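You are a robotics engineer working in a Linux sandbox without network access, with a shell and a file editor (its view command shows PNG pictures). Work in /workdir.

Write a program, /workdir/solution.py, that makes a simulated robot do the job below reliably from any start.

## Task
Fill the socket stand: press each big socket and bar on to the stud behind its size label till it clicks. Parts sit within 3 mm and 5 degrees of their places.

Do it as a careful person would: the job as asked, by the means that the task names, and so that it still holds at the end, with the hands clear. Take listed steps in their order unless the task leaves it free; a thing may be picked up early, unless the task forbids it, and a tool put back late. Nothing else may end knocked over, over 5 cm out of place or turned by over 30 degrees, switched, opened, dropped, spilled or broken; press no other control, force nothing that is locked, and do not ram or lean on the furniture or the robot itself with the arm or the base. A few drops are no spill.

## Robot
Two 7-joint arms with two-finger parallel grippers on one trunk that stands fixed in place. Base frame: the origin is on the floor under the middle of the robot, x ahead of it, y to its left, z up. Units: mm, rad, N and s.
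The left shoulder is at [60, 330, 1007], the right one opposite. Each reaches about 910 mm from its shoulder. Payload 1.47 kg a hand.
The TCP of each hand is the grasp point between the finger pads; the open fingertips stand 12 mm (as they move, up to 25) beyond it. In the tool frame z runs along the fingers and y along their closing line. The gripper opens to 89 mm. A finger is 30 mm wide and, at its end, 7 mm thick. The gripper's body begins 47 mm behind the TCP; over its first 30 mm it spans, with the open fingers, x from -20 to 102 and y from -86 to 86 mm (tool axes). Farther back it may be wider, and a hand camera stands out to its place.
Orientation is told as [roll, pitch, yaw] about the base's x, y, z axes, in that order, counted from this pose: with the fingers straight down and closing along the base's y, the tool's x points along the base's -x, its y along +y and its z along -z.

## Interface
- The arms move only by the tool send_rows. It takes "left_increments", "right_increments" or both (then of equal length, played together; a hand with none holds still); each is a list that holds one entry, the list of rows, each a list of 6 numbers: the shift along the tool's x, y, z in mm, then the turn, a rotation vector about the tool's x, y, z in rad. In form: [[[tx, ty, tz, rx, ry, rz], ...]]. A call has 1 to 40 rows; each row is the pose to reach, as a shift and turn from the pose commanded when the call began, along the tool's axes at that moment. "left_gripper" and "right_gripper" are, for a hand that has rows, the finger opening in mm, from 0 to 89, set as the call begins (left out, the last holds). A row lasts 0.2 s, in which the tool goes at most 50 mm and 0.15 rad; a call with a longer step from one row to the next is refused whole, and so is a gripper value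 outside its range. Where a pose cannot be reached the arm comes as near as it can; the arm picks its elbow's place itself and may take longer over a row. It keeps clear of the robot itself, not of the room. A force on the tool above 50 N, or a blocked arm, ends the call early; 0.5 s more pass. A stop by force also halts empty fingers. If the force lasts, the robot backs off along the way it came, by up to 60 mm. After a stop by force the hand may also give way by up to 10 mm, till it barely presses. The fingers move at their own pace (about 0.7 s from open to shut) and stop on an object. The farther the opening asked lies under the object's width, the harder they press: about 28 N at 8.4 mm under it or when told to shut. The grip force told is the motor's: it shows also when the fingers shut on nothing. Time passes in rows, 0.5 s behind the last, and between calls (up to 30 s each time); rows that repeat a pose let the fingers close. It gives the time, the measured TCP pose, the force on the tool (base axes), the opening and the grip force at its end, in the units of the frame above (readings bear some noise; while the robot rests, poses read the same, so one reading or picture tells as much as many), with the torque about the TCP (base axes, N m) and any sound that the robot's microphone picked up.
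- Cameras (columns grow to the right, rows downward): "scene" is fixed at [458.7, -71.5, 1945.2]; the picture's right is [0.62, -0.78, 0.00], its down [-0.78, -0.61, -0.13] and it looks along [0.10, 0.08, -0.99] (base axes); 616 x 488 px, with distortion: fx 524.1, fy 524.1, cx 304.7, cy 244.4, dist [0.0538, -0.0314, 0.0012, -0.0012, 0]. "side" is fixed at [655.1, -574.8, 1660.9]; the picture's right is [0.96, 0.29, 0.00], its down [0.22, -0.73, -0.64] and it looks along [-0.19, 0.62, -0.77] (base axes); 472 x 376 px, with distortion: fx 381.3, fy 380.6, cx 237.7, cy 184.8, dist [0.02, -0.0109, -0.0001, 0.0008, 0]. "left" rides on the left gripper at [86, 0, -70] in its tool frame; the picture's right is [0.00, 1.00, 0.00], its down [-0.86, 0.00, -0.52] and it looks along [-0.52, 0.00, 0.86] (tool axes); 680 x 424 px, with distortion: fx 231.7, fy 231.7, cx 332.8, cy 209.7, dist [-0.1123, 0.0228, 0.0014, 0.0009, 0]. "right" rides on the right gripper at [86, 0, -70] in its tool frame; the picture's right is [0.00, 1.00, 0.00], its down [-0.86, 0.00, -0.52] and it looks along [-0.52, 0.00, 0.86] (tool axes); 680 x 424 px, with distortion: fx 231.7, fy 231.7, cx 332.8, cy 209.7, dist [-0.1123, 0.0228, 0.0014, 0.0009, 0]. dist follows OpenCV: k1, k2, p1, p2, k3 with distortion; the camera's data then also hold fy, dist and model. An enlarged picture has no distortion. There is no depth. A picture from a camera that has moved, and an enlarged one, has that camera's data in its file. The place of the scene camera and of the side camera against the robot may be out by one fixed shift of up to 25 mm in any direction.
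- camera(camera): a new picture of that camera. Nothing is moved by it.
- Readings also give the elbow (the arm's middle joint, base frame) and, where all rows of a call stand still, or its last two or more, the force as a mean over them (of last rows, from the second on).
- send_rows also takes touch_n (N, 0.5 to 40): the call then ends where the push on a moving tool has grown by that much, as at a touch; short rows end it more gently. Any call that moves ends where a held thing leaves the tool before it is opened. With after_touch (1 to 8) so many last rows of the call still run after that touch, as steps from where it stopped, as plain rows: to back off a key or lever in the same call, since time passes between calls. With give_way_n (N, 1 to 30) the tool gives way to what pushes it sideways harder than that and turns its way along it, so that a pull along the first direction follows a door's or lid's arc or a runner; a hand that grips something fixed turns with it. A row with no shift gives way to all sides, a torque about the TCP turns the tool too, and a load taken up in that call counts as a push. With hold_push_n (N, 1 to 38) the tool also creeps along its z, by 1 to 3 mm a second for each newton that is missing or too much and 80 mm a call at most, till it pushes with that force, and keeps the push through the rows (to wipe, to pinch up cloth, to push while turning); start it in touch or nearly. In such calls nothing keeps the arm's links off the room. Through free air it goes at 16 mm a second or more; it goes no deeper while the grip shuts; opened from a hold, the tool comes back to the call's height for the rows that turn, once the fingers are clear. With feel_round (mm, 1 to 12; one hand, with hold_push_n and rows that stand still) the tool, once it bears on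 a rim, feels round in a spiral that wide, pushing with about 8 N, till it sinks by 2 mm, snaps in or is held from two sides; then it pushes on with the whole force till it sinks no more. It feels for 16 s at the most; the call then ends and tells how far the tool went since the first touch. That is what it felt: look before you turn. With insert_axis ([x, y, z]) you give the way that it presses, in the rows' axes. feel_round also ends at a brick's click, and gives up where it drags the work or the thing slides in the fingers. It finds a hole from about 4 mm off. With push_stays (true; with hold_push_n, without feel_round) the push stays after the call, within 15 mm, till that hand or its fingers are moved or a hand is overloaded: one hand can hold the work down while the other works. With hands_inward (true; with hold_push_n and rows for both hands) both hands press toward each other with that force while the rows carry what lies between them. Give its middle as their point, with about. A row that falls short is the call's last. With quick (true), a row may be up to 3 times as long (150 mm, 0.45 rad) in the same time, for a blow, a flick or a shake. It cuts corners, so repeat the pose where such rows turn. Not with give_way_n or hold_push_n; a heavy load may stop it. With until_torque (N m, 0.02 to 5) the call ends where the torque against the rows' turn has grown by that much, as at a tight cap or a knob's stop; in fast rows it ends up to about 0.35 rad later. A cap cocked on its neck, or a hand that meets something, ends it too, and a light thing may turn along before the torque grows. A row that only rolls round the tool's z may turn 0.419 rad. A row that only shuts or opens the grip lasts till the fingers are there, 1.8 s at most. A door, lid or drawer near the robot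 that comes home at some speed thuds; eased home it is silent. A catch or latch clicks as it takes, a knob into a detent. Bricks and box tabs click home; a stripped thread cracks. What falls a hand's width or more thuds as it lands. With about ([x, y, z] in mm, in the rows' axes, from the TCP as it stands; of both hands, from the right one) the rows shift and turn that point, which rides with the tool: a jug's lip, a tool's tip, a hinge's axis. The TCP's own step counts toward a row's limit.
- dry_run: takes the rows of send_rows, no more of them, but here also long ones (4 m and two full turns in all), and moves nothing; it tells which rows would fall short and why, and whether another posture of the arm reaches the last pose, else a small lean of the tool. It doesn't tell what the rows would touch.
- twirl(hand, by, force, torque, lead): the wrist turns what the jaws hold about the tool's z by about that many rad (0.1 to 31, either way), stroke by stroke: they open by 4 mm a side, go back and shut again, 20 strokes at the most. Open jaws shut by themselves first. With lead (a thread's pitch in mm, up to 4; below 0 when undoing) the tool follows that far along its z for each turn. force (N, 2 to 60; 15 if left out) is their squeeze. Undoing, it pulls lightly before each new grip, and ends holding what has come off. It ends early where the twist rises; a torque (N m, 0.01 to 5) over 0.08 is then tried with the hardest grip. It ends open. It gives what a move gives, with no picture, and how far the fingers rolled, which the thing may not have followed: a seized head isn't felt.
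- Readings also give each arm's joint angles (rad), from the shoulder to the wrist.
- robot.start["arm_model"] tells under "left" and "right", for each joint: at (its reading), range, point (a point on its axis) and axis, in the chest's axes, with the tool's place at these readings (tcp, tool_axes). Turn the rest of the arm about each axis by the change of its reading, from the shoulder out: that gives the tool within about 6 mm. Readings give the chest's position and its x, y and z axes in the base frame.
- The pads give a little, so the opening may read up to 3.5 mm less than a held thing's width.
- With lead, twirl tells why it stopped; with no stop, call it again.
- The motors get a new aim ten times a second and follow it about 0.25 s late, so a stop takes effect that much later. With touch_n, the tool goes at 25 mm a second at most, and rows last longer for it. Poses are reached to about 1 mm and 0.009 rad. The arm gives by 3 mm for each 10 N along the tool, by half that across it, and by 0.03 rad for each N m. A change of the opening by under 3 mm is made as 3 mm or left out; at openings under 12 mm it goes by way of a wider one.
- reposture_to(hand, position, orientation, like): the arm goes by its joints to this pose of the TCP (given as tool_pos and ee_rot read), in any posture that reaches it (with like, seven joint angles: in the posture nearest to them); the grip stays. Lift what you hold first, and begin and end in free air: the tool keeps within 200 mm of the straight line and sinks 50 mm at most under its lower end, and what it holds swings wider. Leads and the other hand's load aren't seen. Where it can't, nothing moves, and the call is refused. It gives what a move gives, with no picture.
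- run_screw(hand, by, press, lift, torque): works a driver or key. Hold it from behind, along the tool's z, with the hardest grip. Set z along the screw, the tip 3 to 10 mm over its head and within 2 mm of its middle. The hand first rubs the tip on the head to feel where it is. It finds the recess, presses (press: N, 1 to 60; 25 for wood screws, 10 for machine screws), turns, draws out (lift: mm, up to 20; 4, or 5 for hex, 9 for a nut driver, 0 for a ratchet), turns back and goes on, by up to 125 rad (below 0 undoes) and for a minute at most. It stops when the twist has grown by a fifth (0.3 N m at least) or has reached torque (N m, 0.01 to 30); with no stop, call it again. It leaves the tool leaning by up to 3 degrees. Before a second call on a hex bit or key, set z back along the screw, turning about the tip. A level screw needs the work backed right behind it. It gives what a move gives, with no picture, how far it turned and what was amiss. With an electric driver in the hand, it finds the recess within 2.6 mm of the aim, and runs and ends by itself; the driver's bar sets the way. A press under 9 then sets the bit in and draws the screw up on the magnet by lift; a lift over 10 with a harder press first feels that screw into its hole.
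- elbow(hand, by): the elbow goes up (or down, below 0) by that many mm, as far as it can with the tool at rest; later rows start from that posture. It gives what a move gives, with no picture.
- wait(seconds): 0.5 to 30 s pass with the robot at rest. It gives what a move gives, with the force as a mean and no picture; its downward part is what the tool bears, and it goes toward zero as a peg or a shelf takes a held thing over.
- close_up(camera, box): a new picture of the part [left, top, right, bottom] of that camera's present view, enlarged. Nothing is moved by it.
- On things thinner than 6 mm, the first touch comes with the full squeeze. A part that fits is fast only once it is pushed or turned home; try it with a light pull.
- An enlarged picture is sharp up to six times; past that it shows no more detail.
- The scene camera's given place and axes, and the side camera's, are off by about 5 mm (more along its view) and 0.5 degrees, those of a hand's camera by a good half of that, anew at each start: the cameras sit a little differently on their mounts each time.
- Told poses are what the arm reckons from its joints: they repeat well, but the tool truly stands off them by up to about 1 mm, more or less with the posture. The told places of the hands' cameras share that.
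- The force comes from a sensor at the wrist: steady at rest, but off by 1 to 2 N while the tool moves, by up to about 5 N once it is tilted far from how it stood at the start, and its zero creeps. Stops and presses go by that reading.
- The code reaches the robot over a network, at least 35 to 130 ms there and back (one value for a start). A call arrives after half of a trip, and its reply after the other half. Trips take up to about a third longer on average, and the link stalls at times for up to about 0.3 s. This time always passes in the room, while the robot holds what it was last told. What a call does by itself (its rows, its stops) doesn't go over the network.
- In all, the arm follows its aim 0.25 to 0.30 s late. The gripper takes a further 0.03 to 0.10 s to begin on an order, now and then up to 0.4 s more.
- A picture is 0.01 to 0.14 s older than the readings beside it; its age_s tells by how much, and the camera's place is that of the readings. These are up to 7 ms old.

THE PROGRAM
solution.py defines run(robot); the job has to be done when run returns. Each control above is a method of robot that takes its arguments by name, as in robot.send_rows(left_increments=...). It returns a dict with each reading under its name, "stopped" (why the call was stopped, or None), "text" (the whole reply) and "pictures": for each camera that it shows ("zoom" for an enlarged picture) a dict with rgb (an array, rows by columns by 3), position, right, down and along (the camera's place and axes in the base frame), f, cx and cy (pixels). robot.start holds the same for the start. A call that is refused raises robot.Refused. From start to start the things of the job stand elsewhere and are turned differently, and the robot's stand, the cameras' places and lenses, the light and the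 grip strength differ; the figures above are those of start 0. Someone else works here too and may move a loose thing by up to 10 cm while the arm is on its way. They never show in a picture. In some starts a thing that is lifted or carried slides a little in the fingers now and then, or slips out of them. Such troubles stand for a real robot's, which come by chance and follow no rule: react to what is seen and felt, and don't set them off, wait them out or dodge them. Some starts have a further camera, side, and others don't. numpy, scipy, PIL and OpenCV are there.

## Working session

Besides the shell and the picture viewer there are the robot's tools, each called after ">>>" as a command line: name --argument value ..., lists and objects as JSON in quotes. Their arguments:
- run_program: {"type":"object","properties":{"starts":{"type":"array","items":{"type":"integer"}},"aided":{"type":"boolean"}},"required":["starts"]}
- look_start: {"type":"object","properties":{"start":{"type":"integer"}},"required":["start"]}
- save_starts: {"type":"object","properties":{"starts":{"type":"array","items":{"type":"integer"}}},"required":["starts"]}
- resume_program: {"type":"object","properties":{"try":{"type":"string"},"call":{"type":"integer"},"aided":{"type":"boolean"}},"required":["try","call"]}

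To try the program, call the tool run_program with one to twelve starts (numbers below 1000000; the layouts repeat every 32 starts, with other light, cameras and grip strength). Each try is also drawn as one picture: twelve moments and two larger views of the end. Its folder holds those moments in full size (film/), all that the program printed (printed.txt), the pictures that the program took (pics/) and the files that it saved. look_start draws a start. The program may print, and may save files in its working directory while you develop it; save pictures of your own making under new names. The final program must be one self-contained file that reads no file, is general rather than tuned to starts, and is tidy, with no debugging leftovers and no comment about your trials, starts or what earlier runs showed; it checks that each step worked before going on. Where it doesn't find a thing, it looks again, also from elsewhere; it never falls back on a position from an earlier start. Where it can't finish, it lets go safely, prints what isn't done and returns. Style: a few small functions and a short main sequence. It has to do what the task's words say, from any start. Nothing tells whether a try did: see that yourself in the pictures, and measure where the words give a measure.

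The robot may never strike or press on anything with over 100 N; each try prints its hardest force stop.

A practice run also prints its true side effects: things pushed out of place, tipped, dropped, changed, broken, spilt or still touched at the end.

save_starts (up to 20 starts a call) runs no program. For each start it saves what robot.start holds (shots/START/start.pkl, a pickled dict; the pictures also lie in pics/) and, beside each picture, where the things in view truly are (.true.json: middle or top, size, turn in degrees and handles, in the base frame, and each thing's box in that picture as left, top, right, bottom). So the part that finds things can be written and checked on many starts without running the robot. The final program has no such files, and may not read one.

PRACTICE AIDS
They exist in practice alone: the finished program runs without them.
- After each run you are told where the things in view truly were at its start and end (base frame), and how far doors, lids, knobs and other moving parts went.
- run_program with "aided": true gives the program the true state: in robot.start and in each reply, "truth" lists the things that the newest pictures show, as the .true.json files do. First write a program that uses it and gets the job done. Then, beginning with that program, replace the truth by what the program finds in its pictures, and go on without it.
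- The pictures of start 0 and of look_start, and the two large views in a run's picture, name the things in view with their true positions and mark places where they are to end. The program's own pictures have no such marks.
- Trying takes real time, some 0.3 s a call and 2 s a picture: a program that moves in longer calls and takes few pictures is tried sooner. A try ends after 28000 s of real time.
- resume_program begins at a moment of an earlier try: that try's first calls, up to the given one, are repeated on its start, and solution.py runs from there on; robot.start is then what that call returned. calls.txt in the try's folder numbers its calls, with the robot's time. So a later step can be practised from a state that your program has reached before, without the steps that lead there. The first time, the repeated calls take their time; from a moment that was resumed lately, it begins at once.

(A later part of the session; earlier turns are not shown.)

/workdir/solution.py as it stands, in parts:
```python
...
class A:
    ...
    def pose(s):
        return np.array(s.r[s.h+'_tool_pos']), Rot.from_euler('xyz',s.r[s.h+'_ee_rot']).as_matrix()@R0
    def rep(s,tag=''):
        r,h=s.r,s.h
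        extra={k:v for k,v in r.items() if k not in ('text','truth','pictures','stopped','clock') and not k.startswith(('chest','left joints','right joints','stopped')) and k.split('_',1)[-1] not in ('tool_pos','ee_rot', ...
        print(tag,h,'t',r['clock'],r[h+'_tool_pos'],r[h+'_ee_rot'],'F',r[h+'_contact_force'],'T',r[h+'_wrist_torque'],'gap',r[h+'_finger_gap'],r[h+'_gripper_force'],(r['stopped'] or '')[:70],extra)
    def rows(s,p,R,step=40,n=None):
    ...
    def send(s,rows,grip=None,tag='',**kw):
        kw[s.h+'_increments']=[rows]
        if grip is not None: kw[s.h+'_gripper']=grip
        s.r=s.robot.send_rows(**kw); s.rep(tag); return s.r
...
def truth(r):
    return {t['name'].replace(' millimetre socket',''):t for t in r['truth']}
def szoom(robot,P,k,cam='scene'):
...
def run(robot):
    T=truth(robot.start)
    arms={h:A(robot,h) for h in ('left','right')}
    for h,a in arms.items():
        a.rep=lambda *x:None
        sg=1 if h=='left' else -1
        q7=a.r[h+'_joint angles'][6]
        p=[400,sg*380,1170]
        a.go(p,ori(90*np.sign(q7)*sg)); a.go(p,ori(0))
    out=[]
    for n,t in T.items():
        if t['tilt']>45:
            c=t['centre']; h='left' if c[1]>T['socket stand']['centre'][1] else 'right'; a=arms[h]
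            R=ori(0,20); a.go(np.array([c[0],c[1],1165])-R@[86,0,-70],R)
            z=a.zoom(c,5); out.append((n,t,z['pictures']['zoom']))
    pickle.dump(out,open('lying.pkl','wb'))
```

View /workdir/tmp/a.png

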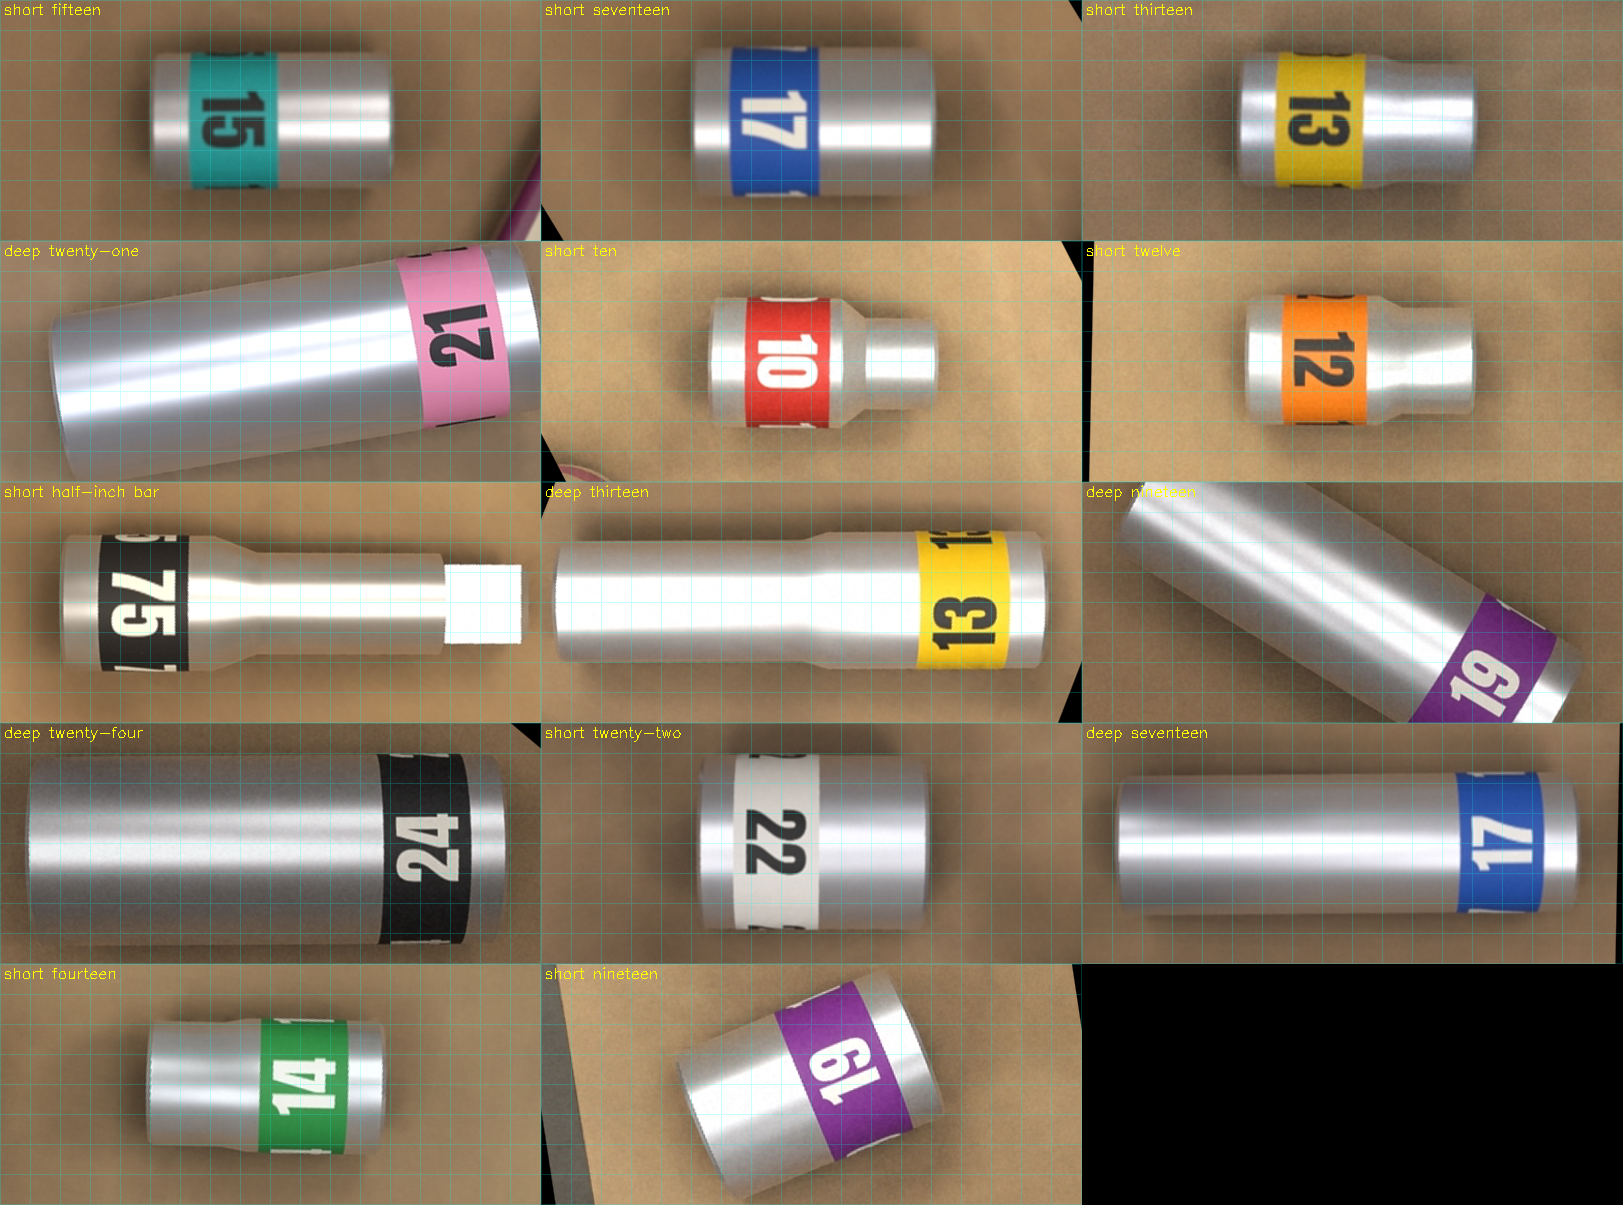

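```bash
cd /workdir; cat > dev/lib2.py <<'E'
import numpy as np, pickle, cv2, time
from scipy.spatial.transform import Rotation
np.set_printoptions(precision=2,suppress=True,linewidth=200)
DOWN=np.diag([-1.,1,-1])
CAM_AT=np.array([86.,0,-70]); CAM_AXES=np.array([[0,1,0],[-.8554,0,-.518],[-.518,0,.8554]])
def axes(yaw,pitch):
    return Rotation.from_euler('yz',[-pitch,yaw],degrees=True).as_matrix()@np.diag([1.,-1,-1])
def wrap(a,p=360): return (a+p/2)%p-p/2
class Arm:
    def __init__(s,robot,side):
        s.robot,s.side,s.r=robot,side,robot.start; s.sign=1 if side=='left' else -1
        s.shoulder=np.array([60,330*s.sign,1007.]); s.lens=robot.start['pictures'][side]
        s.pose=np.r_[s.tcp,0,0]; s.pose[3]=s.bearing(s.tcp)+s.sign*np.degrees(s.r[side+'_joint angles'][6]); s.sync()
    tcp=property(lambda s:np.array(s.r[s.side+'_tool_pos']))
    R=property(lambda s:Rotation.from_euler('xyz',s.r[s.side+'_ee_rot']).as_matrix()@DOWN)
    def bearing(s,p): return np.degrees(np.arctan2(p[1]-s.shoulder[1],p[0]-s.shoulder[0]))
    def sync(s):
        R=s.R; yaw=np.degrees(np.arctan2(R[0,1],-R[1,1])); s.pose=np.r_[s.tcp,s.pose[3]+wrap(yaw-s.pose[3]),np.degrees(np.arctan2(R[2,0],-R[2,2]))]
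    def rows(s,poses):
        R=axes(*s.pose[3:]); return [[[float(v) for v in np.r_[R.T@(p[:3]-s.pose[:3]),Rotation.from_matrix(R.T@axes(*p[3:])).as_rotvec()]] for p in poses]]
    def move(s,goal,step=45,gap=None,hold=0,**kw):
        goal=np.array(goal,float); d=goal-s.pose; n=int(max(np.linalg.norm(d[:3])/step,np.hypot(*d[3:])/8))+1
        poses=[s.pose+d*(i+1)/n for i in range(n)]+[goal]*hold
        if gap is not None: kw[s.side+'_gripper']=gap
        for i in range(0,len(poses),20):
            s.r=s.robot.send_rows(**{s.side+'_increments':s.rows(poses[i:i+20])},**kw); s.pose=poses[i:i+20][-1]
            if s.r['stopped'] or np.linalg.norm(s.tcp-s.pose[:3])>4:
                print('short',s.side,goal,s.tcp,s.r['stopped'],[l for l in s.r['text'].split('\n') if 'short' in l]); s.sync(); return False
        return True
    def zoom(s,P,k):
        v=CAM_AXES@(s.R.T@(np.array(P)-s.tcp)-CAM_AT); L=s.lens
        K=np.array([[L['f'],0,L['cx']],[0,L['fy'],L['cy']],[0,0,1]])
        u=cv2.projectPoints(v[None],np.zeros(3),np.zeros(3),K,L['dist'])[0].ravel()
        h=np.array([340,212])/k; u=np.clip(u,h,[680,424]-h)
        z=s.robot.close_up(camera=s.side,box=[int(round(b)) for b in np.r_[u-h,u+h]])
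        p=z['pictures']['zoom']; p['tcp']=s.tcp; p['R']=s.R; p['side']=s.side; p['aim']=s.pose.copy(); return p
    def eye(s,c,yaw,pitch): return np.r_[np.array(c)-axes(yaw,pitch)@CAM_AT,yaw,pitch]
def truth(r):
    return {t['name'].replace(' millimetre socket',''):t for t in r['truth']}
E
cat > dev/c1.py <<'E'
def run(robot):
    T=truth(robot.start); out=dict(truth=T,cal=[],survey=[],insp=[],scene=robot.start['pictures']['scene'])
    arms=[Arm(robot,h) for h in ('left','right')]
    for a in arms: a.move([380,a.sign*480,1180,0,0])
    S=np.array(T['socket stand']['centre']); S[2]=910
    errs=[]
    for a in arms:
        b=a.bearing(S); toward=np.r_[(a.shoulder-S)[:2]/np.linalg.norm((a.shoulder-S)[:2]),0]
        for dy,pitch,back in ((0,25,0),(90,0,130),(-90,0,130),(0,45,130)):
            p=np.r_[S+toward*(back+40),b+dy,pitch]; p[2]=1075
            a.move(p,hold=1); errs.append(np.r_[a.tcp-a.pose[:3],np.degrees(Rotation.from_matrix(a.R@axes(*a.pose[3:]).T).as_rotvec())])
            out['cal'].append(a.zoom(S+toward*30,1.6))
        for dx,dy in ((-70,90),(110,90),(110,260),(-70,260),(-70,430),(110,430)):
            c=[S[0]+dx,S[1]+a.sign*dy,1240]
            far=np.hypot(*(c[:2]-a.shoulder[:2]))
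            a.move(a.eye(c,0 if far<700 else a.bearing(c),20 if far<700 else 35),hold=1); errs.append(np.r_[a.tcp-a.pose[:3],np.degrees(Rotation.from_matrix(a.R@axes(*a.pose[3:]).T).as_rotvec())])
            out['survey'].append(a.zoom([c[0],c[1],900],1.7))
        for n,t in T.items():
            c=np.array(t['centre'])
            if n=='socket stand' or (c[1]-S[1])*a.sign<0: continue
            b=a.bearing(c); u=np.array([np.cos(np.radians(b)),np.sin(np.radians(b)),0])
            e=c-u*(150 if t['tilt']<45 else 40); e[2]=1185
            a.move(a.eye(e,b,45 if t['tilt']<45 else 30),hold=1)
            out['insp'].append((n,a.zoom(c,5)))
        a.move([380,a.sign*480,1180,0,0])
    errs=np.array(errs); print(errs.mean(0),errs.std(0))
    pickle.dump(out,open('data.pkl','wb'))
E
cat > dev/mk2.sh <<'E'
#!/bin/bash
cat /workdir/dev/lib2.py /workdir/dev/$1.py > /workdir/solution.py; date
E
chmod +x dev/mk2.sh; dev/mk2.sh c1; df -h /workdir | tail -1
```

```text
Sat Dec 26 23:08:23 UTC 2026
/dev/vda        252G  1.7G   80G   2% /
```

>>> run_program --starts '[2,4,6,10,16,19,24,28]' --aided true

```text
start 2: the program ran to its end; ended at 95 s after 78 calls; force stops 0; side effects: none; picture: runs/011_start2/film.png
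truly, at the start (base frame, mm): socket stand middle [569.0, 73.0, 916.0], turned -99.0 degrees; short ten millimetre socket middle [600.0, 301.0, 911.0], turned 153.0 degrees; short twelve millimetre socket middle [561.0, 427.0, 911.0], turned 1.0 degrees; short thirteen millimetre socket middle [495.0, -257.0, 911.0], turned 59.0 degrees; short fourteen millimetre socket middle [632.0, -175.0, 919.0], turned -127.0 degrees; short fifteen millimetre socket middle [512.0, -153.0, 919.0], turned -108.0 degrees; short seventeen millimetre socket middle [598.0, -221.0, 919.0], turned -83.0 degrees; short nineteen millimetre socket middle [506.0, 319.0, 919.0], turned -106.0 degrees; short twenty-two millimetre socket middle [579.0, 365.0, 919.0], turned -112.0 degrees; deep thirteen millimetre socket middle [722.0, -62.0, 938.0], turned -69.0 degrees; deep seventeen millimetre socket middle [673.0, 375.0, 938.0], turned -71.0 degrees; deep nineteen millimetre socket middle [623.0, 427.0, 938.0], turned -118.0 degrees; deep twenty-one millimetre socket middle [655.0, 309.0, 938.0], turned -86.0 degrees; deep twenty-four millimetre socket middle [694.0, 432.0, 938.0], turned -90.0 degrees; short half-inch bar middle [681.0, -251.0, 910.0], turned 115.0 degrees; long half-inch bar middle [741.0, -137.0, 962.0], turned -61.0 degrees
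truly, at the end (base frame, mm): socket stand middle [569.0, 73.0, 916.0], turned -99.0 degrees; short ten millimetre socket middle [600.0, 301.0, 911.0], turned 153.0 degrees; short twelve millimetre socket middle [561.0, 427.0, 911.0], turned 1.0 degrees; short thirteen millimetre socket middle [495.0, -257.0, 911.0], turned 59.0 degrees; short fourteen millimetre socket middle [632.0, -175.0, 919.0], turned -127.0 degrees; short fifteen millimetre socket middle [512.0, -153.0, 919.0], turned -108.0 degrees; short seventeen millimetre socket middle [598.0, -221.0, 919.0], turned -83.0 degrees; short nineteen millimetre socket middle [506.0, 319.0, 919.0], turned -106.0 degrees; short twenty-two millimetre socket middle [579.0, 365.0, 919.0], turned -112.0 degrees; deep thirteen millimetre socket middle [722.0, -62.0, 938.0], turned -69.0 degrees; deep seventeen millimetre socket middle [673.0, 375.0, 938.0], turned -71.0 degrees; deep nineteen millimetre socket middle [623.0, 427.0, 938.0], turned -118.0 degrees; deep twenty-one millimetre socket middle [655.0, 309.0, 938.0], turned -86.0 degrees; deep twenty-four millimetre socket middle [694.0, 432.0, 938.0], turned -90.0 degrees; short half-inch bar middle [681.0, -251.0, 910.0], turned 115.0 degrees; long half-inch bar middle [741.0, -137.0, 962.0], turned -61.0 degrees
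[-0.01  0.05 -0.27 -0.14  0.01  0.04] [0.25 0.35 0.47 0.09 0.12 0.07]

start 4: the program ran to its end; ended at 101 s after 78 calls; force stops 0; side effects: none; picture: runs/011_start4/film.png
truly, at the start (base frame, mm): socket stand middle [555.0, 130.0, 916.0], turned -90.0 degrees; short ten millimetre socket middle [663.0, 286.0, 919.0], turned -99.0 degrees; short twelve millimetre socket middle [483.0, 424.0, 919.0], turned -99.0 degrees; short thirteen millimetre socket middle [513.0, -177.0, 919.0], turned -76.0 degrees; short fourteen millimetre socket middle [599.0, -97.0, 919.0], turned -86.0 degrees; short fifteen millimetre socket middle [493.0, -113.0, 919.0], turned -78.0 degrees; short seventeen millimetre socket middle [569.0, -194.0, 919.0], turned -88.0 degrees; short nineteen millimetre socket middle [513.0, 359.0, 919.0], turned -78.0 degrees; short twenty-two millimetre socket middle [568.0, 397.0, 915.0], turned -115.0 degrees; deep thirteen millimetre socket middle [776.0, -10.0, 938.0], turned -124.0 degrees; deep seventeen millimetre socket middle [647.0, 417.0, 912.0], turned -179.0 degrees; deep nineteen millimetre socket middle [541.0, 471.0, 938.0], turned -71.0 degrees; deep twenty-one millimetre socket middle [690.0, 369.0, 938.0], turned -75.0 degrees; deep twenty-four millimetre socket middle [680.0, 483.0, 938.0], turned -56.0 degrees; short half-inch bar middle [643.0, -190.0, 910.0], turned 120.0 degrees; long half-inch bar middle [697.0, -70.0, 962.0], turned -95.0 degrees
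truly, at the end (base frame, mm): socket stand middle [555.0, 130.0, 916.0], turned -90.0 degrees; short ten millimetre socket middle [663.0, 286.0, 919.0], turned -99.0 degrees; short twelve millimetre socket middle [483.0, 424.0, 919.0], turned -99.0 degrees; short thirteen millimetre socket middle [513.0, -177.0, 919.0], turned -76.0 degrees; short fourteen millimetre socket middle [599.0, -97.0, 919.0], turned -86.0 degrees; short fifteen millimetre socket middle [493.0, -113.0, 919.0], turned -78.0 degrees; short seventeen millimetre socket middle [569.0, -194.0, 919.0], turned -88.0 degrees; short nineteen millimetre socket middle [513.0, 359.0, 919.0], turned -78.0 degrees; short twenty-two millimetre socket middle [568.0, 397.0, 915.0], turned -115.0 degrees; deep thirteen millimetre socket middle [776.0, -10.0, 938.0], turned -124.0 degrees; deep seventeen millimetre socket middle [647.0, 417.0, 912.0], turned -179.0 degrees; deep nineteen millimetre socket middle [541.0, 471.0, 938.0], turned -71.0 degrees; deep twenty-one millimetre socket middle [690.0, 369.0, 938.0], turned -75.0 degrees; deep twenty-four millimetre socket middle [680.0, 483.0, 938.0], turned -56.0 degrees; short half-inch bar middle [643.0, -190.0, 910.0], turned 120.0 degrees; long half-inch bar middle [697.0, -70.0, 962.0], turned -95.0 degrees
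[ 0.22  0.16  0.22 -0.01  0.02  0.06] [0.47 0.41 0.51 0.1  0.08 0.12]

start 6: the program ran to its end; ended at 101 s after 78 calls; force stops 0; side effects: none; picture: runs/011_start6/film.png
truly, at the start (base frame, mm): socket stand middle [634.0, 176.0, 916.0], turned -89.0 degrees; short ten millimetre socket middle [507.0, 377.0, 919.0], turned -99.0 degrees; short twelve millimetre socket middle [525.0, 500.0, 919.0], turned -81.0 degrees; short thirteen millimetre socket middle [634.0, -84.0, 919.0], turned -126.0 degrees; short fourteen millimetre socket middle [575.0, -103.0, 911.0], turned 159.0 degrees; short fifteen millimetre socket middle [502.0, -30.0, 919.0], turned -118.0 degrees; short seventeen millimetre socket middle [539.0, -165.0, 919.0], turned -85.0 degrees; short nineteen millimetre socket middle [513.0, 323.0, 913.0], turned -51.0 degrees; short twenty-two millimetre socket middle [601.0, 481.0, 919.0], turned -96.0 degrees; deep thirteen millimetre socket middle [751.0, -58.0, 938.0], turned -116.0 degrees; deep seventeen millimetre socket middle [689.0, 462.0, 938.0], turned -83.0 degrees; deep nineteen millimetre socket middle [542.0, 551.0, 938.0], turned -126.0 degrees; deep twenty-one millimetre socket middle [656.0, 397.0, 938.0], turned -77.0 degrees; deep twenty-four millimetre socket middle [655.0, 510.0, 938.0], turned -78.0 degrees; short half-inch bar middle [694.0, -109.0, 937.0], turned -44.0 degrees; long half-inch bar middle [702.0, -60.0, 962.0], turned -101.0 degrees
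truly, at the end (base frame, mm): socket stand middle [634.0, 176.0, 916.0], turned -89.0 degrees; short ten millimetre socket middle [507.0, 377.0, 919.0], turned -99.0 degrees; short twelve millimetre socket middle [525.0, 500.0, 919.0], turned -81.0 degrees; short thirteen millimetre socket middle [634.0, -84.0, 919.0], turned -126.0 degrees; short fourteen millimetre socket middle [575.0, -103.0, 911.0], turned 159.0 degrees; short fifteen millimetre socket middle [502.0, -30.0, 919.0], turned -118.0 degrees; short seventeen millimetre socket middle [539.0, -165.0, 919.0], turned -85.0 degrees; short nineteen millimetre socket middle [513.0, 323.0, 913.0], turned -51.0 degrees; short twenty-two millimetre socket middle [601.0, 481.0, 919.0], turned -96.0 degrees; deep thirteen millimetre socket middle [751.0, -58.0, 938.0], turned -116.0 degrees; deep seventeen millimetre socket middle [689.0, 462.0, 938.0], turned -83.0 degrees; deep nineteen millimetre socket middle [542.0, 551.0, 938.0], turned -126.0 degrees; deep twenty-one millimetre socket middle [656.0, 397.0, 938.0], turned -77.0 degrees; deep twenty-four millimetre socket middle [655.0, 510.0, 938.0], turned -78.0 degrees; short half-inch bar middle [694.0, -109.0, 937.0], turned -44.0 degrees; long half-inch bar middle [702.0, -60.0, 962.0], turned -101.0 degrees
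[-0.05  0.12 -0.22  0.   -0.05 -0.02] [0.36 0.55 0.29 0.08 0.16 0.13]

start 10: the program ran to its end; ended at 98 s after 78 calls; force stops 0; side effects: none; picture: runs/011_start10/film.png
truly, at the start (base frame, mm): socket stand middle [534.0, -25.0, 916.0], turned 82.0 degrees; short ten millimetre socket middle [542.0, 197.0, 919.0], turned -86.0 degrees; short twelve millimetre socket middle [440.0, 305.0, 919.0], turned -102.0 degrees; short thirteen millimetre socket middle [466.0, -337.0, 919.0], turned -98.0 degrees; short fourteen millimetre socket middle [515.0, -279.0, 919.0], turned -115.0 degrees; short fifteen millimetre socket middle [455.0, -267.0, 919.0], turned -141.0 degrees; short seventeen millimetre socket middle [517.0, -344.0, 919.0], turned -104.0 degrees; short nineteen millimetre socket middle [468.0, 203.0, 919.0], turned -88.0 degrees; short twenty-two millimetre socket middle [522.0, 246.0, 919.0], turned -96.0 degrees; deep thirteen millimetre socket middle [592.0, -290.0, 911.0], turned -145.0 degrees; deep seventeen millimetre socket middle [600.0, 271.0, 938.0], turned -74.0 degrees; deep nineteen millimetre socket middle [499.0, 320.0, 938.0], turned -102.0 degrees; deep twenty-one millimetre socket middle [647.0, 226.0, 938.0], turned -84.0 degrees; deep twenty-four millimetre socket middle [595.0, 337.0, 938.0], turned -89.0 degrees; short half-inch bar middle [589.0, -358.0, 937.0], turned -111.0 degrees; long half-inch bar middle [672.0, -237.0, 962.0], turned -105.0 degrees
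truly, at the end (base frame, mm): socket stand middle [534.0, -25.0, 916.0], turned 82.0 degrees; short ten millimetre socket middle [542.0, 197.0, 919.0], turned -86.0 degrees; short twelve millimetre socket middle [440.0, 305.0, 919.0], turned -102.0 degrees; short thirteen millimetre socket middle [466.0, -337.0, 919.0], turned -98.0 degrees; short fourteen millimetre socket middle [515.0, -279.0, 919.0], turned -115.0 degrees; short fifteen millimetre socket middle [455.0, -267.0, 919.0], turned -141.0 degrees; short seventeen millimetre socket middle [517.0, -344.0, 919.0], turned -104.0 degrees; short nineteen millimetre socket middle [468.0, 203.0, 919.0], turned -88.0 degrees; short twenty-two millimetre socket middle [522.0, 246.0, 919.0], turned -96.0 degrees; deep thirteen millimetre socket middle [592.0, -290.0, 911.0], turned -145.0 degrees; deep seventeen millimetre socket middle [600.0, 271.0, 938.0], turned -74.0 degrees; deep nineteen millimetre socket middle [499.0, 320.0, 938.0], turned -102.0 degrees; deep twenty-one millimetre socket middle [647.0, 226.0, 938.0], turned -84.0 degrees; deep twenty-four millimetre socket middle [595.0, 337.0, 938.0], turned -89.0 degrees; short half-inch bar middle [589.0, -358.0, 937.0], turned -111.0 degrees; long half-inch bar middle [672.0, -237.0, 962.0], turned -105.0 degrees
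[-0.01  0.17 -0.36  0.02 -0.03 -0.01] [0.34 0.35 0.32 0.12 0.09 0.09]

start 16: the program ran to its end; ended at 95 s after 78 calls; force stops 0; side effects: none; picture: runs/011_start16/film.png
truly, at the start (base frame, mm): socket stand middle [494.0, -35.0, 916.0], turned -88.0 degrees; short ten millimetre socket middle [505.0, 215.0, 919.0], turned -54.0 degrees; short twelve millimetre socket middle [384.0, 205.0, 919.0], turned -105.0 degrees; short thirteen millimetre socket middle [444.0, -313.0, 911.0], turned -77.0 degrees; short fourteen millimetre socket middle [494.0, -305.0, 919.0], turned -86.0 degrees; short fifteen millimetre socket middle [400.0, -256.0, 919.0], turned -133.0 degrees; short seventeen millimetre socket middle [602.0, -190.0, 919.0], turned -110.0 degrees; short nineteen millimetre socket middle [433.0, 210.0, 913.0], turned 78.0 degrees; short twenty-two millimetre socket middle [484.0, 279.0, 919.0], turned -95.0 degrees; deep thirteen millimetre socket middle [552.0, -281.0, 938.0], turned -123.0 degrees; deep seventeen millimetre socket middle [581.0, 253.0, 912.0], turned -167.0 degrees; deep nineteen millimetre socket middle [446.0, 350.0, 913.0], turned 162.0 degrees; deep twenty-one millimetre socket middle [562.0, 186.0, 938.0], turned -81.0 degrees; deep twenty-four millimetre socket middle [575.0, 340.0, 938.0], turned -106.0 degrees; short half-inch bar middle [546.0, -378.0, 910.0], turned 105.0 degrees; long half-inch bar middle [634.0, -263.0, 962.0], turned -93.0 degrees
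truly, at the end (base frame, mm): socket stand middle [494.0, -35.0, 916.0], turned -88.0 degrees; short ten millimetre socket middle [505.0, 215.0, 919.0], turned -54.0 degrees; short twelve millimetre socket middle [384.0, 205.0, 919.0], turned -105.0 degrees; short thirteen millimetre socket middle [444.0, -313.0, 911.0], turned -77.0 degrees; short fourteen millimetre socket middle [494.0, -305.0, 919.0], turned -86.0 degrees; short fifteen millimetre socket middle [400.0, -256.0, 919.0], turned -133.0 degrees; short seventeen millimetre socket middle [602.0, -190.0, 919.0], turned -110.0 degrees; short nineteen millimetre socket middle [433.0, 210.0, 913.0], turned 78.0 degrees; short twenty-two millimetre socket middle [484.0, 279.0, 919.0], turned -95.0 degrees; deep thirteen millimetre socket middle [552.0, -281.0, 938.0], turned -123.0 degrees; deep seventeen millimetre socket middle [581.0, 253.0, 912.0], turned -167.0 degrees; deep nineteen millimetre socket middle [446.0, 350.0, 913.0], turned 162.0 degrees; deep twenty-one millimetre socket middle [562.0, 186.0, 938.0], turned -81.0 degrees; deep twenty-four millimetre socket middle [575.0, 340.0, 938.0], turned -106.0 degrees; short half-inch bar middle [546.0, -378.0, 910.0], turned 105.0 degrees; long half-inch bar middle [634.0, -263.0, 962.0], turned -93.0 degrees
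[ 0.02 -0.06 -0.22  0.01  0.02 -0.02] [0.34 0.38 0.31 0.12 0.12 0.12]

start 19: the program ran to its end; ended at 99 s after 78 calls; force stops 0; side effects: none; picture: runs/011_start19/film.png
truly, at the start (base frame, mm): socket stand middle [500.0, 65.0, 916.0], turned -89.0 degrees; short ten millimetre socket middle [584.0, 284.0, 911.0], turned 22.0 degrees; short twelve millimetre socket middle [487.0, 345.0, 919.0], turned -118.0 degrees; short thirteen millimetre socket middle [432.0, -209.0, 919.0], turned -104.0 degrees; short fourteen millimetre socket middle [546.0, -198.0, 919.0], turned -129.0 degrees; short fifteen millimetre socket middle [482.0, -161.0, 919.0], turned -134.0 degrees; short seventeen millimetre socket middle [639.0, -89.0, 919.0], turned -141.0 degrees; short nineteen millimetre socket middle [433.0, 305.0, 919.0], turned -93.0 degrees; short twenty-two millimetre socket middle [550.0, 367.0, 919.0], turned -90.0 degrees; deep thirteen millimetre socket middle [635.0, -160.0, 938.0], turned -117.0 degrees; deep seventeen millimetre socket middle [598.0, 397.0, 938.0], turned -68.0 degrees; deep nineteen millimetre socket middle [483.0, 457.0, 913.0], turned -127.0 degrees; deep twenty-one millimetre socket middle [646.0, 311.0, 938.0], turned -62.0 degrees; deep twenty-four millimetre socket middle [604.0, 474.0, 916.0], turned 136.0 degrees; short half-inch bar middle [543.0, -306.0, 937.0], turned -106.0 degrees; long half-inch bar middle [726.0, -129.0, 962.0], turned -87.0 degrees
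truly, at the end (base frame, mm): socket stand middle [500.0, 65.0, 916.0], turned -89.0 degrees; short ten millimetre socket middle [584.0, 284.0, 911.0], turned 22.0 degrees; short twelve millimetre socket middle [487.0, 345.0, 919.0], turned -118.0 degrees; short thirteen millimetre socket middle [432.0, -209.0, 919.0], turned -104.0 degrees; short fourteen millimetre socket middle [546.0, -198.0, 919.0], turned -129.0 degrees; short fifteen millimetre socket middle [482.0, -161.0, 919.0], turned -134.0 degrees; short seventeen millimetre socket middle [639.0, -89.0, 919.0], turned -141.0 degrees; short nineteen millimetre socket middle [433.0, 305.0, 919.0], turned -93.0 degrees; short twenty-two millimetre socket middle [550.0, 367.0, 919.0], turned -90.0 degrees; deep thirteen millimetre socket middle [635.0, -160.0, 938.0], turned -117.0 degrees; deep seventeen millimetre socket middle [598.0, 397.0, 938.0], turned -68.0 degrees; deep nineteen millimetre socket middle [483.0, 457.0, 913.0], turned -127.0 degrees; deep twenty-one millimetre socket middle [646.0, 311.0, 938.0], turned -62.0 degrees; deep twenty-four millimetre socket middle [604.0, 474.0, 916.0], turned 136.0 degrees; short half-inch bar middle [543.0, -306.0, 937.0], turned -106.0 degrees; long half-inch bar middle [726.0, -129.0, 962.0], turned -87.0 degrees
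[-0.12 -0.14 -0.25 -0.12 -0.07 -0.06] [0.36 0.31 0.29 0.11 0.08 0.09]

start 24: the program ran to its end; ended at 94 s after 78 calls; force stops 0; side effects: none; picture: runs/011_start24/film.png
truly, at the start (base frame, mm): socket stand middle [529.0, 66.0, 916.0], turned -88.0 degrees; short ten millimetre socket middle [461.0, 324.0, 919.0], turned -68.0 degrees; short twelve millimetre socket middle [413.0, 296.0, 919.0], turned -118.0 degrees; short thirteen millimetre socket middle [392.0, -198.0, 919.0], turned -84.0 degrees; short fourteen millimetre socket middle [494.0, -159.0, 919.0], turned -109.0 degrees; short fifteen millimetre socket middle [409.0, -144.0, 911.0], turned -155.0 degrees; short seventeen millimetre socket middle [475.0, -211.0, 919.0], turned -130.0 degrees; short nineteen millimetre socket middle [418.0, 213.0, 919.0], turned -89.0 degrees; short twenty-two millimetre socket middle [488.0, 380.0, 919.0], turned -87.0 degrees; deep thirteen millimetre socket middle [562.0, -160.0, 911.0], turned 111.0 degrees; deep seventeen millimetre socket middle [540.0, 389.0, 938.0], turned -99.0 degrees; deep nineteen millimetre socket middle [424.0, 452.0, 913.0], turned -8.0 degrees; deep twenty-one millimetre socket middle [572.0, 314.0, 938.0], turned -93.0 degrees; deep twenty-four millimetre socket middle [575.0, 461.0, 916.0], turned -50.0 degrees; short half-inch bar middle [609.0, -280.0, 910.0], turned -178.0 degrees; long half-inch bar middle [643.0, -147.0, 962.0], turned -58.0 degrees
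truly, at the end (base frame, mm): socket stand middle [529.0, 66.0, 916.0], turned -88.0 degrees; short ten millimetre socket middle [461.0, 324.0, 919.0], turned -68.0 degrees; short twelve millimetre socket middle [413.0, 296.0, 919.0], turned -118.0 degrees; short thirteen millimetre socket middle [392.0, -198.0, 919.0], turned -84.0 degrees; short fourteen millimetre socket middle [494.0, -159.0, 919.0], turned -109.0 degrees; short fifteen millimetre socket middle [409.0, -144.0, 911.0], turned -155.0 degrees; short seventeen millimetre socket middle [475.0, -211.0, 919.0], turned -130.0 degrees; short nineteen millimetre socket middle [418.0, 213.0, 919.0], turned -89.0 degrees; short twenty-two millimetre socket middle [488.0, 380.0, 919.0], turned -87.0 degrees; deep thirteen millimetre socket middle [562.0, -160.0, 911.0], turned 111.0 degrees; deep seventeen millimetre socket middle [540.0, 389.0, 938.0], turned -99.0 degrees; deep nineteen millimetre socket middle [424.0, 452.0, 913.0], turned -8.0 degrees; deep twenty-one millimetre socket middle [572.0, 314.0, 938.0], turned -93.0 degrees; deep twenty-four millimetre socket middle [575.0, 461.0, 916.0], turned -50.0 degrees; short half-inch bar middle [609.0, -280.0, 910.0], turned -178.0 degrees; long half-inch bar middle [643.0, -147.0, 962.0], turned -58.0 degrees
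[-0.13  0.16 -0.13 -0.    0.01  0.09] [0.39 0.46 0.22 0.15 0.1  0.13]

start 28: the program ran to its end; ended at 98 s after 78 calls; force stops 0; side effects: none; picture: runs/011_start28/film.png
truly, at the start (base frame, mm): socket stand middle [536.0, -24.0, 916.0], turned -83.0 degrees; short ten millimetre socket middle [523.0, 240.0, 919.0], turned -94.0 degrees; short twelve millimetre socket middle [442.0, 256.0, 911.0], turned -133.0 degrees; short thirteen millimetre socket middle [445.0, -328.0, 919.0], turned -88.0 degrees; short fourteen millimetre socket middle [596.0, -258.0, 919.0], turned -119.0 degrees; short fifteen millimetre socket middle [480.0, -256.0, 919.0], turned -134.0 degrees; short seventeen millimetre socket middle [556.0, -314.0, 912.0], turned -148.0 degrees; short nineteen millimetre socket middle [474.0, 201.0, 919.0], turned -100.0 degrees; short twenty-two millimetre socket middle [497.0, 308.0, 919.0], turned -100.0 degrees; deep thirteen millimetre socket middle [691.0, -207.0, 938.0], turned -116.0 degrees; deep seventeen millimetre socket middle [597.0, 236.0, 912.0], turned 177.0 degrees; deep nineteen millimetre socket middle [542.0, 360.0, 938.0], turned -94.0 degrees; deep twenty-one millimetre socket middle [603.0, 201.0, 938.0], turned -82.0 degrees; deep twenty-four millimetre socket middle [593.0, 325.0, 938.0], turned -92.0 degrees; short half-inch bar middle [711.0, -391.0, 937.0], turned -70.0 degrees; long half-inch bar middle [671.0, -318.0, 962.0], turned -70.0 degrees
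truly, at the end (base frame, mm): socket stand middle [536.0, -24.0, 916.0], turned -83.0 degrees; short ten millimetre socket middle [523.0, 240.0, 919.0], turned -94.0 degrees; short twelve millimetre socket middle [442.0, 256.0, 911.0], turned -133.0 degrees; short thirteen millimetre socket middle [445.0, -328.0, 919.0], turned -88.0 degrees; short fourteen millimetre socket middle [596.0, -258.0, 919.0], turned -119.0 degrees; short fifteen millimetre socket middle [480.0, -256.0, 919.0], turned -134.0 degrees; short seventeen millimetre socket middle [556.0, -314.0, 912.0], turned -148.0 degrees; short nineteen millimetre socket middle [474.0, 201.0, 919.0], turned -100.0 degrees; short twenty-two millimetre socket middle [497.0, 308.0, 919.0], turned -100.0 degrees; deep thirteen millimetre socket middle [691.0, -207.0, 938.0], turned -116.0 degrees; deep seventeen millimetre socket middle [597.0, 236.0, 912.0], turned 177.0 degrees; deep nineteen millimetre socket middle [542.0, 360.0, 938.0], turned -94.0 degrees; deep twenty-one millimetre socket middle [603.0, 201.0, 938.0], turned -82.0 degrees; deep twenty-four millimetre socket middle [593.0, 325.0, 938.0], turned -92.0 degrees; short half-inch bar middle [711.0, -391.0, 937.0], turned -70.0 degrees; long half-inch bar middle [671.0, -318.0, 962.0], turned -70.0 degrees
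[-0.05  0.44 -0.07 -0.01 -0.1  -0.01] [0.33 0.35 0.37 0.09 0.12 0.15]
```

```bash
cd /workdir; for d in runs/011_*; do echo $d; cut -c1-250 $d/printed.txt; done; du -sh runs
```

```text
runs/011_start10
[-0.01  0.17 -0.36  0.02 -0.03 -0.01] [0.34 0.35 0.32 0.12 0.09 0.09]
runs/011_start16
[ 0.02 -0.06 -0.22  0.01  0.02 -0.02] [0.34 0.38 0.31 0.12 0.12 0.12]
runs/011_start19
[-0.12 -0.14 -0.25 -0.12 -0.07 -0.06] [0.36 0.31 0.29 0.11 0.08 0.09]
runs/011_start2
[-0.01  0.05 -0.27 -0.14  0.01  0.04] [0.25 0.35 0.47 0.09 0.12 0.07]
runs/011_start24
[-0.13  0.16 -0.13 -0.    0.01  0.09] [0.39 0.46 0.22 0.15 0.1  0.13]
runs/011_start28
[-0.05  0.44 -0.07 -0.01 -0.1  -0.01] [0.33 0.35 0.37 0.09 0.12 0.15]
runs/011_start4
[ 0.22  0.16  0.22 -0.01  0.02  0.06] [0.47 0.41 0.51 0.1  0.08 0.12]
runs/011_start6
[-0.05  0.12 -0.22  0.   -0.05 -0.02] [0.36 0.55 0.29 0.08 0.16 0.13]
506M	runs
```

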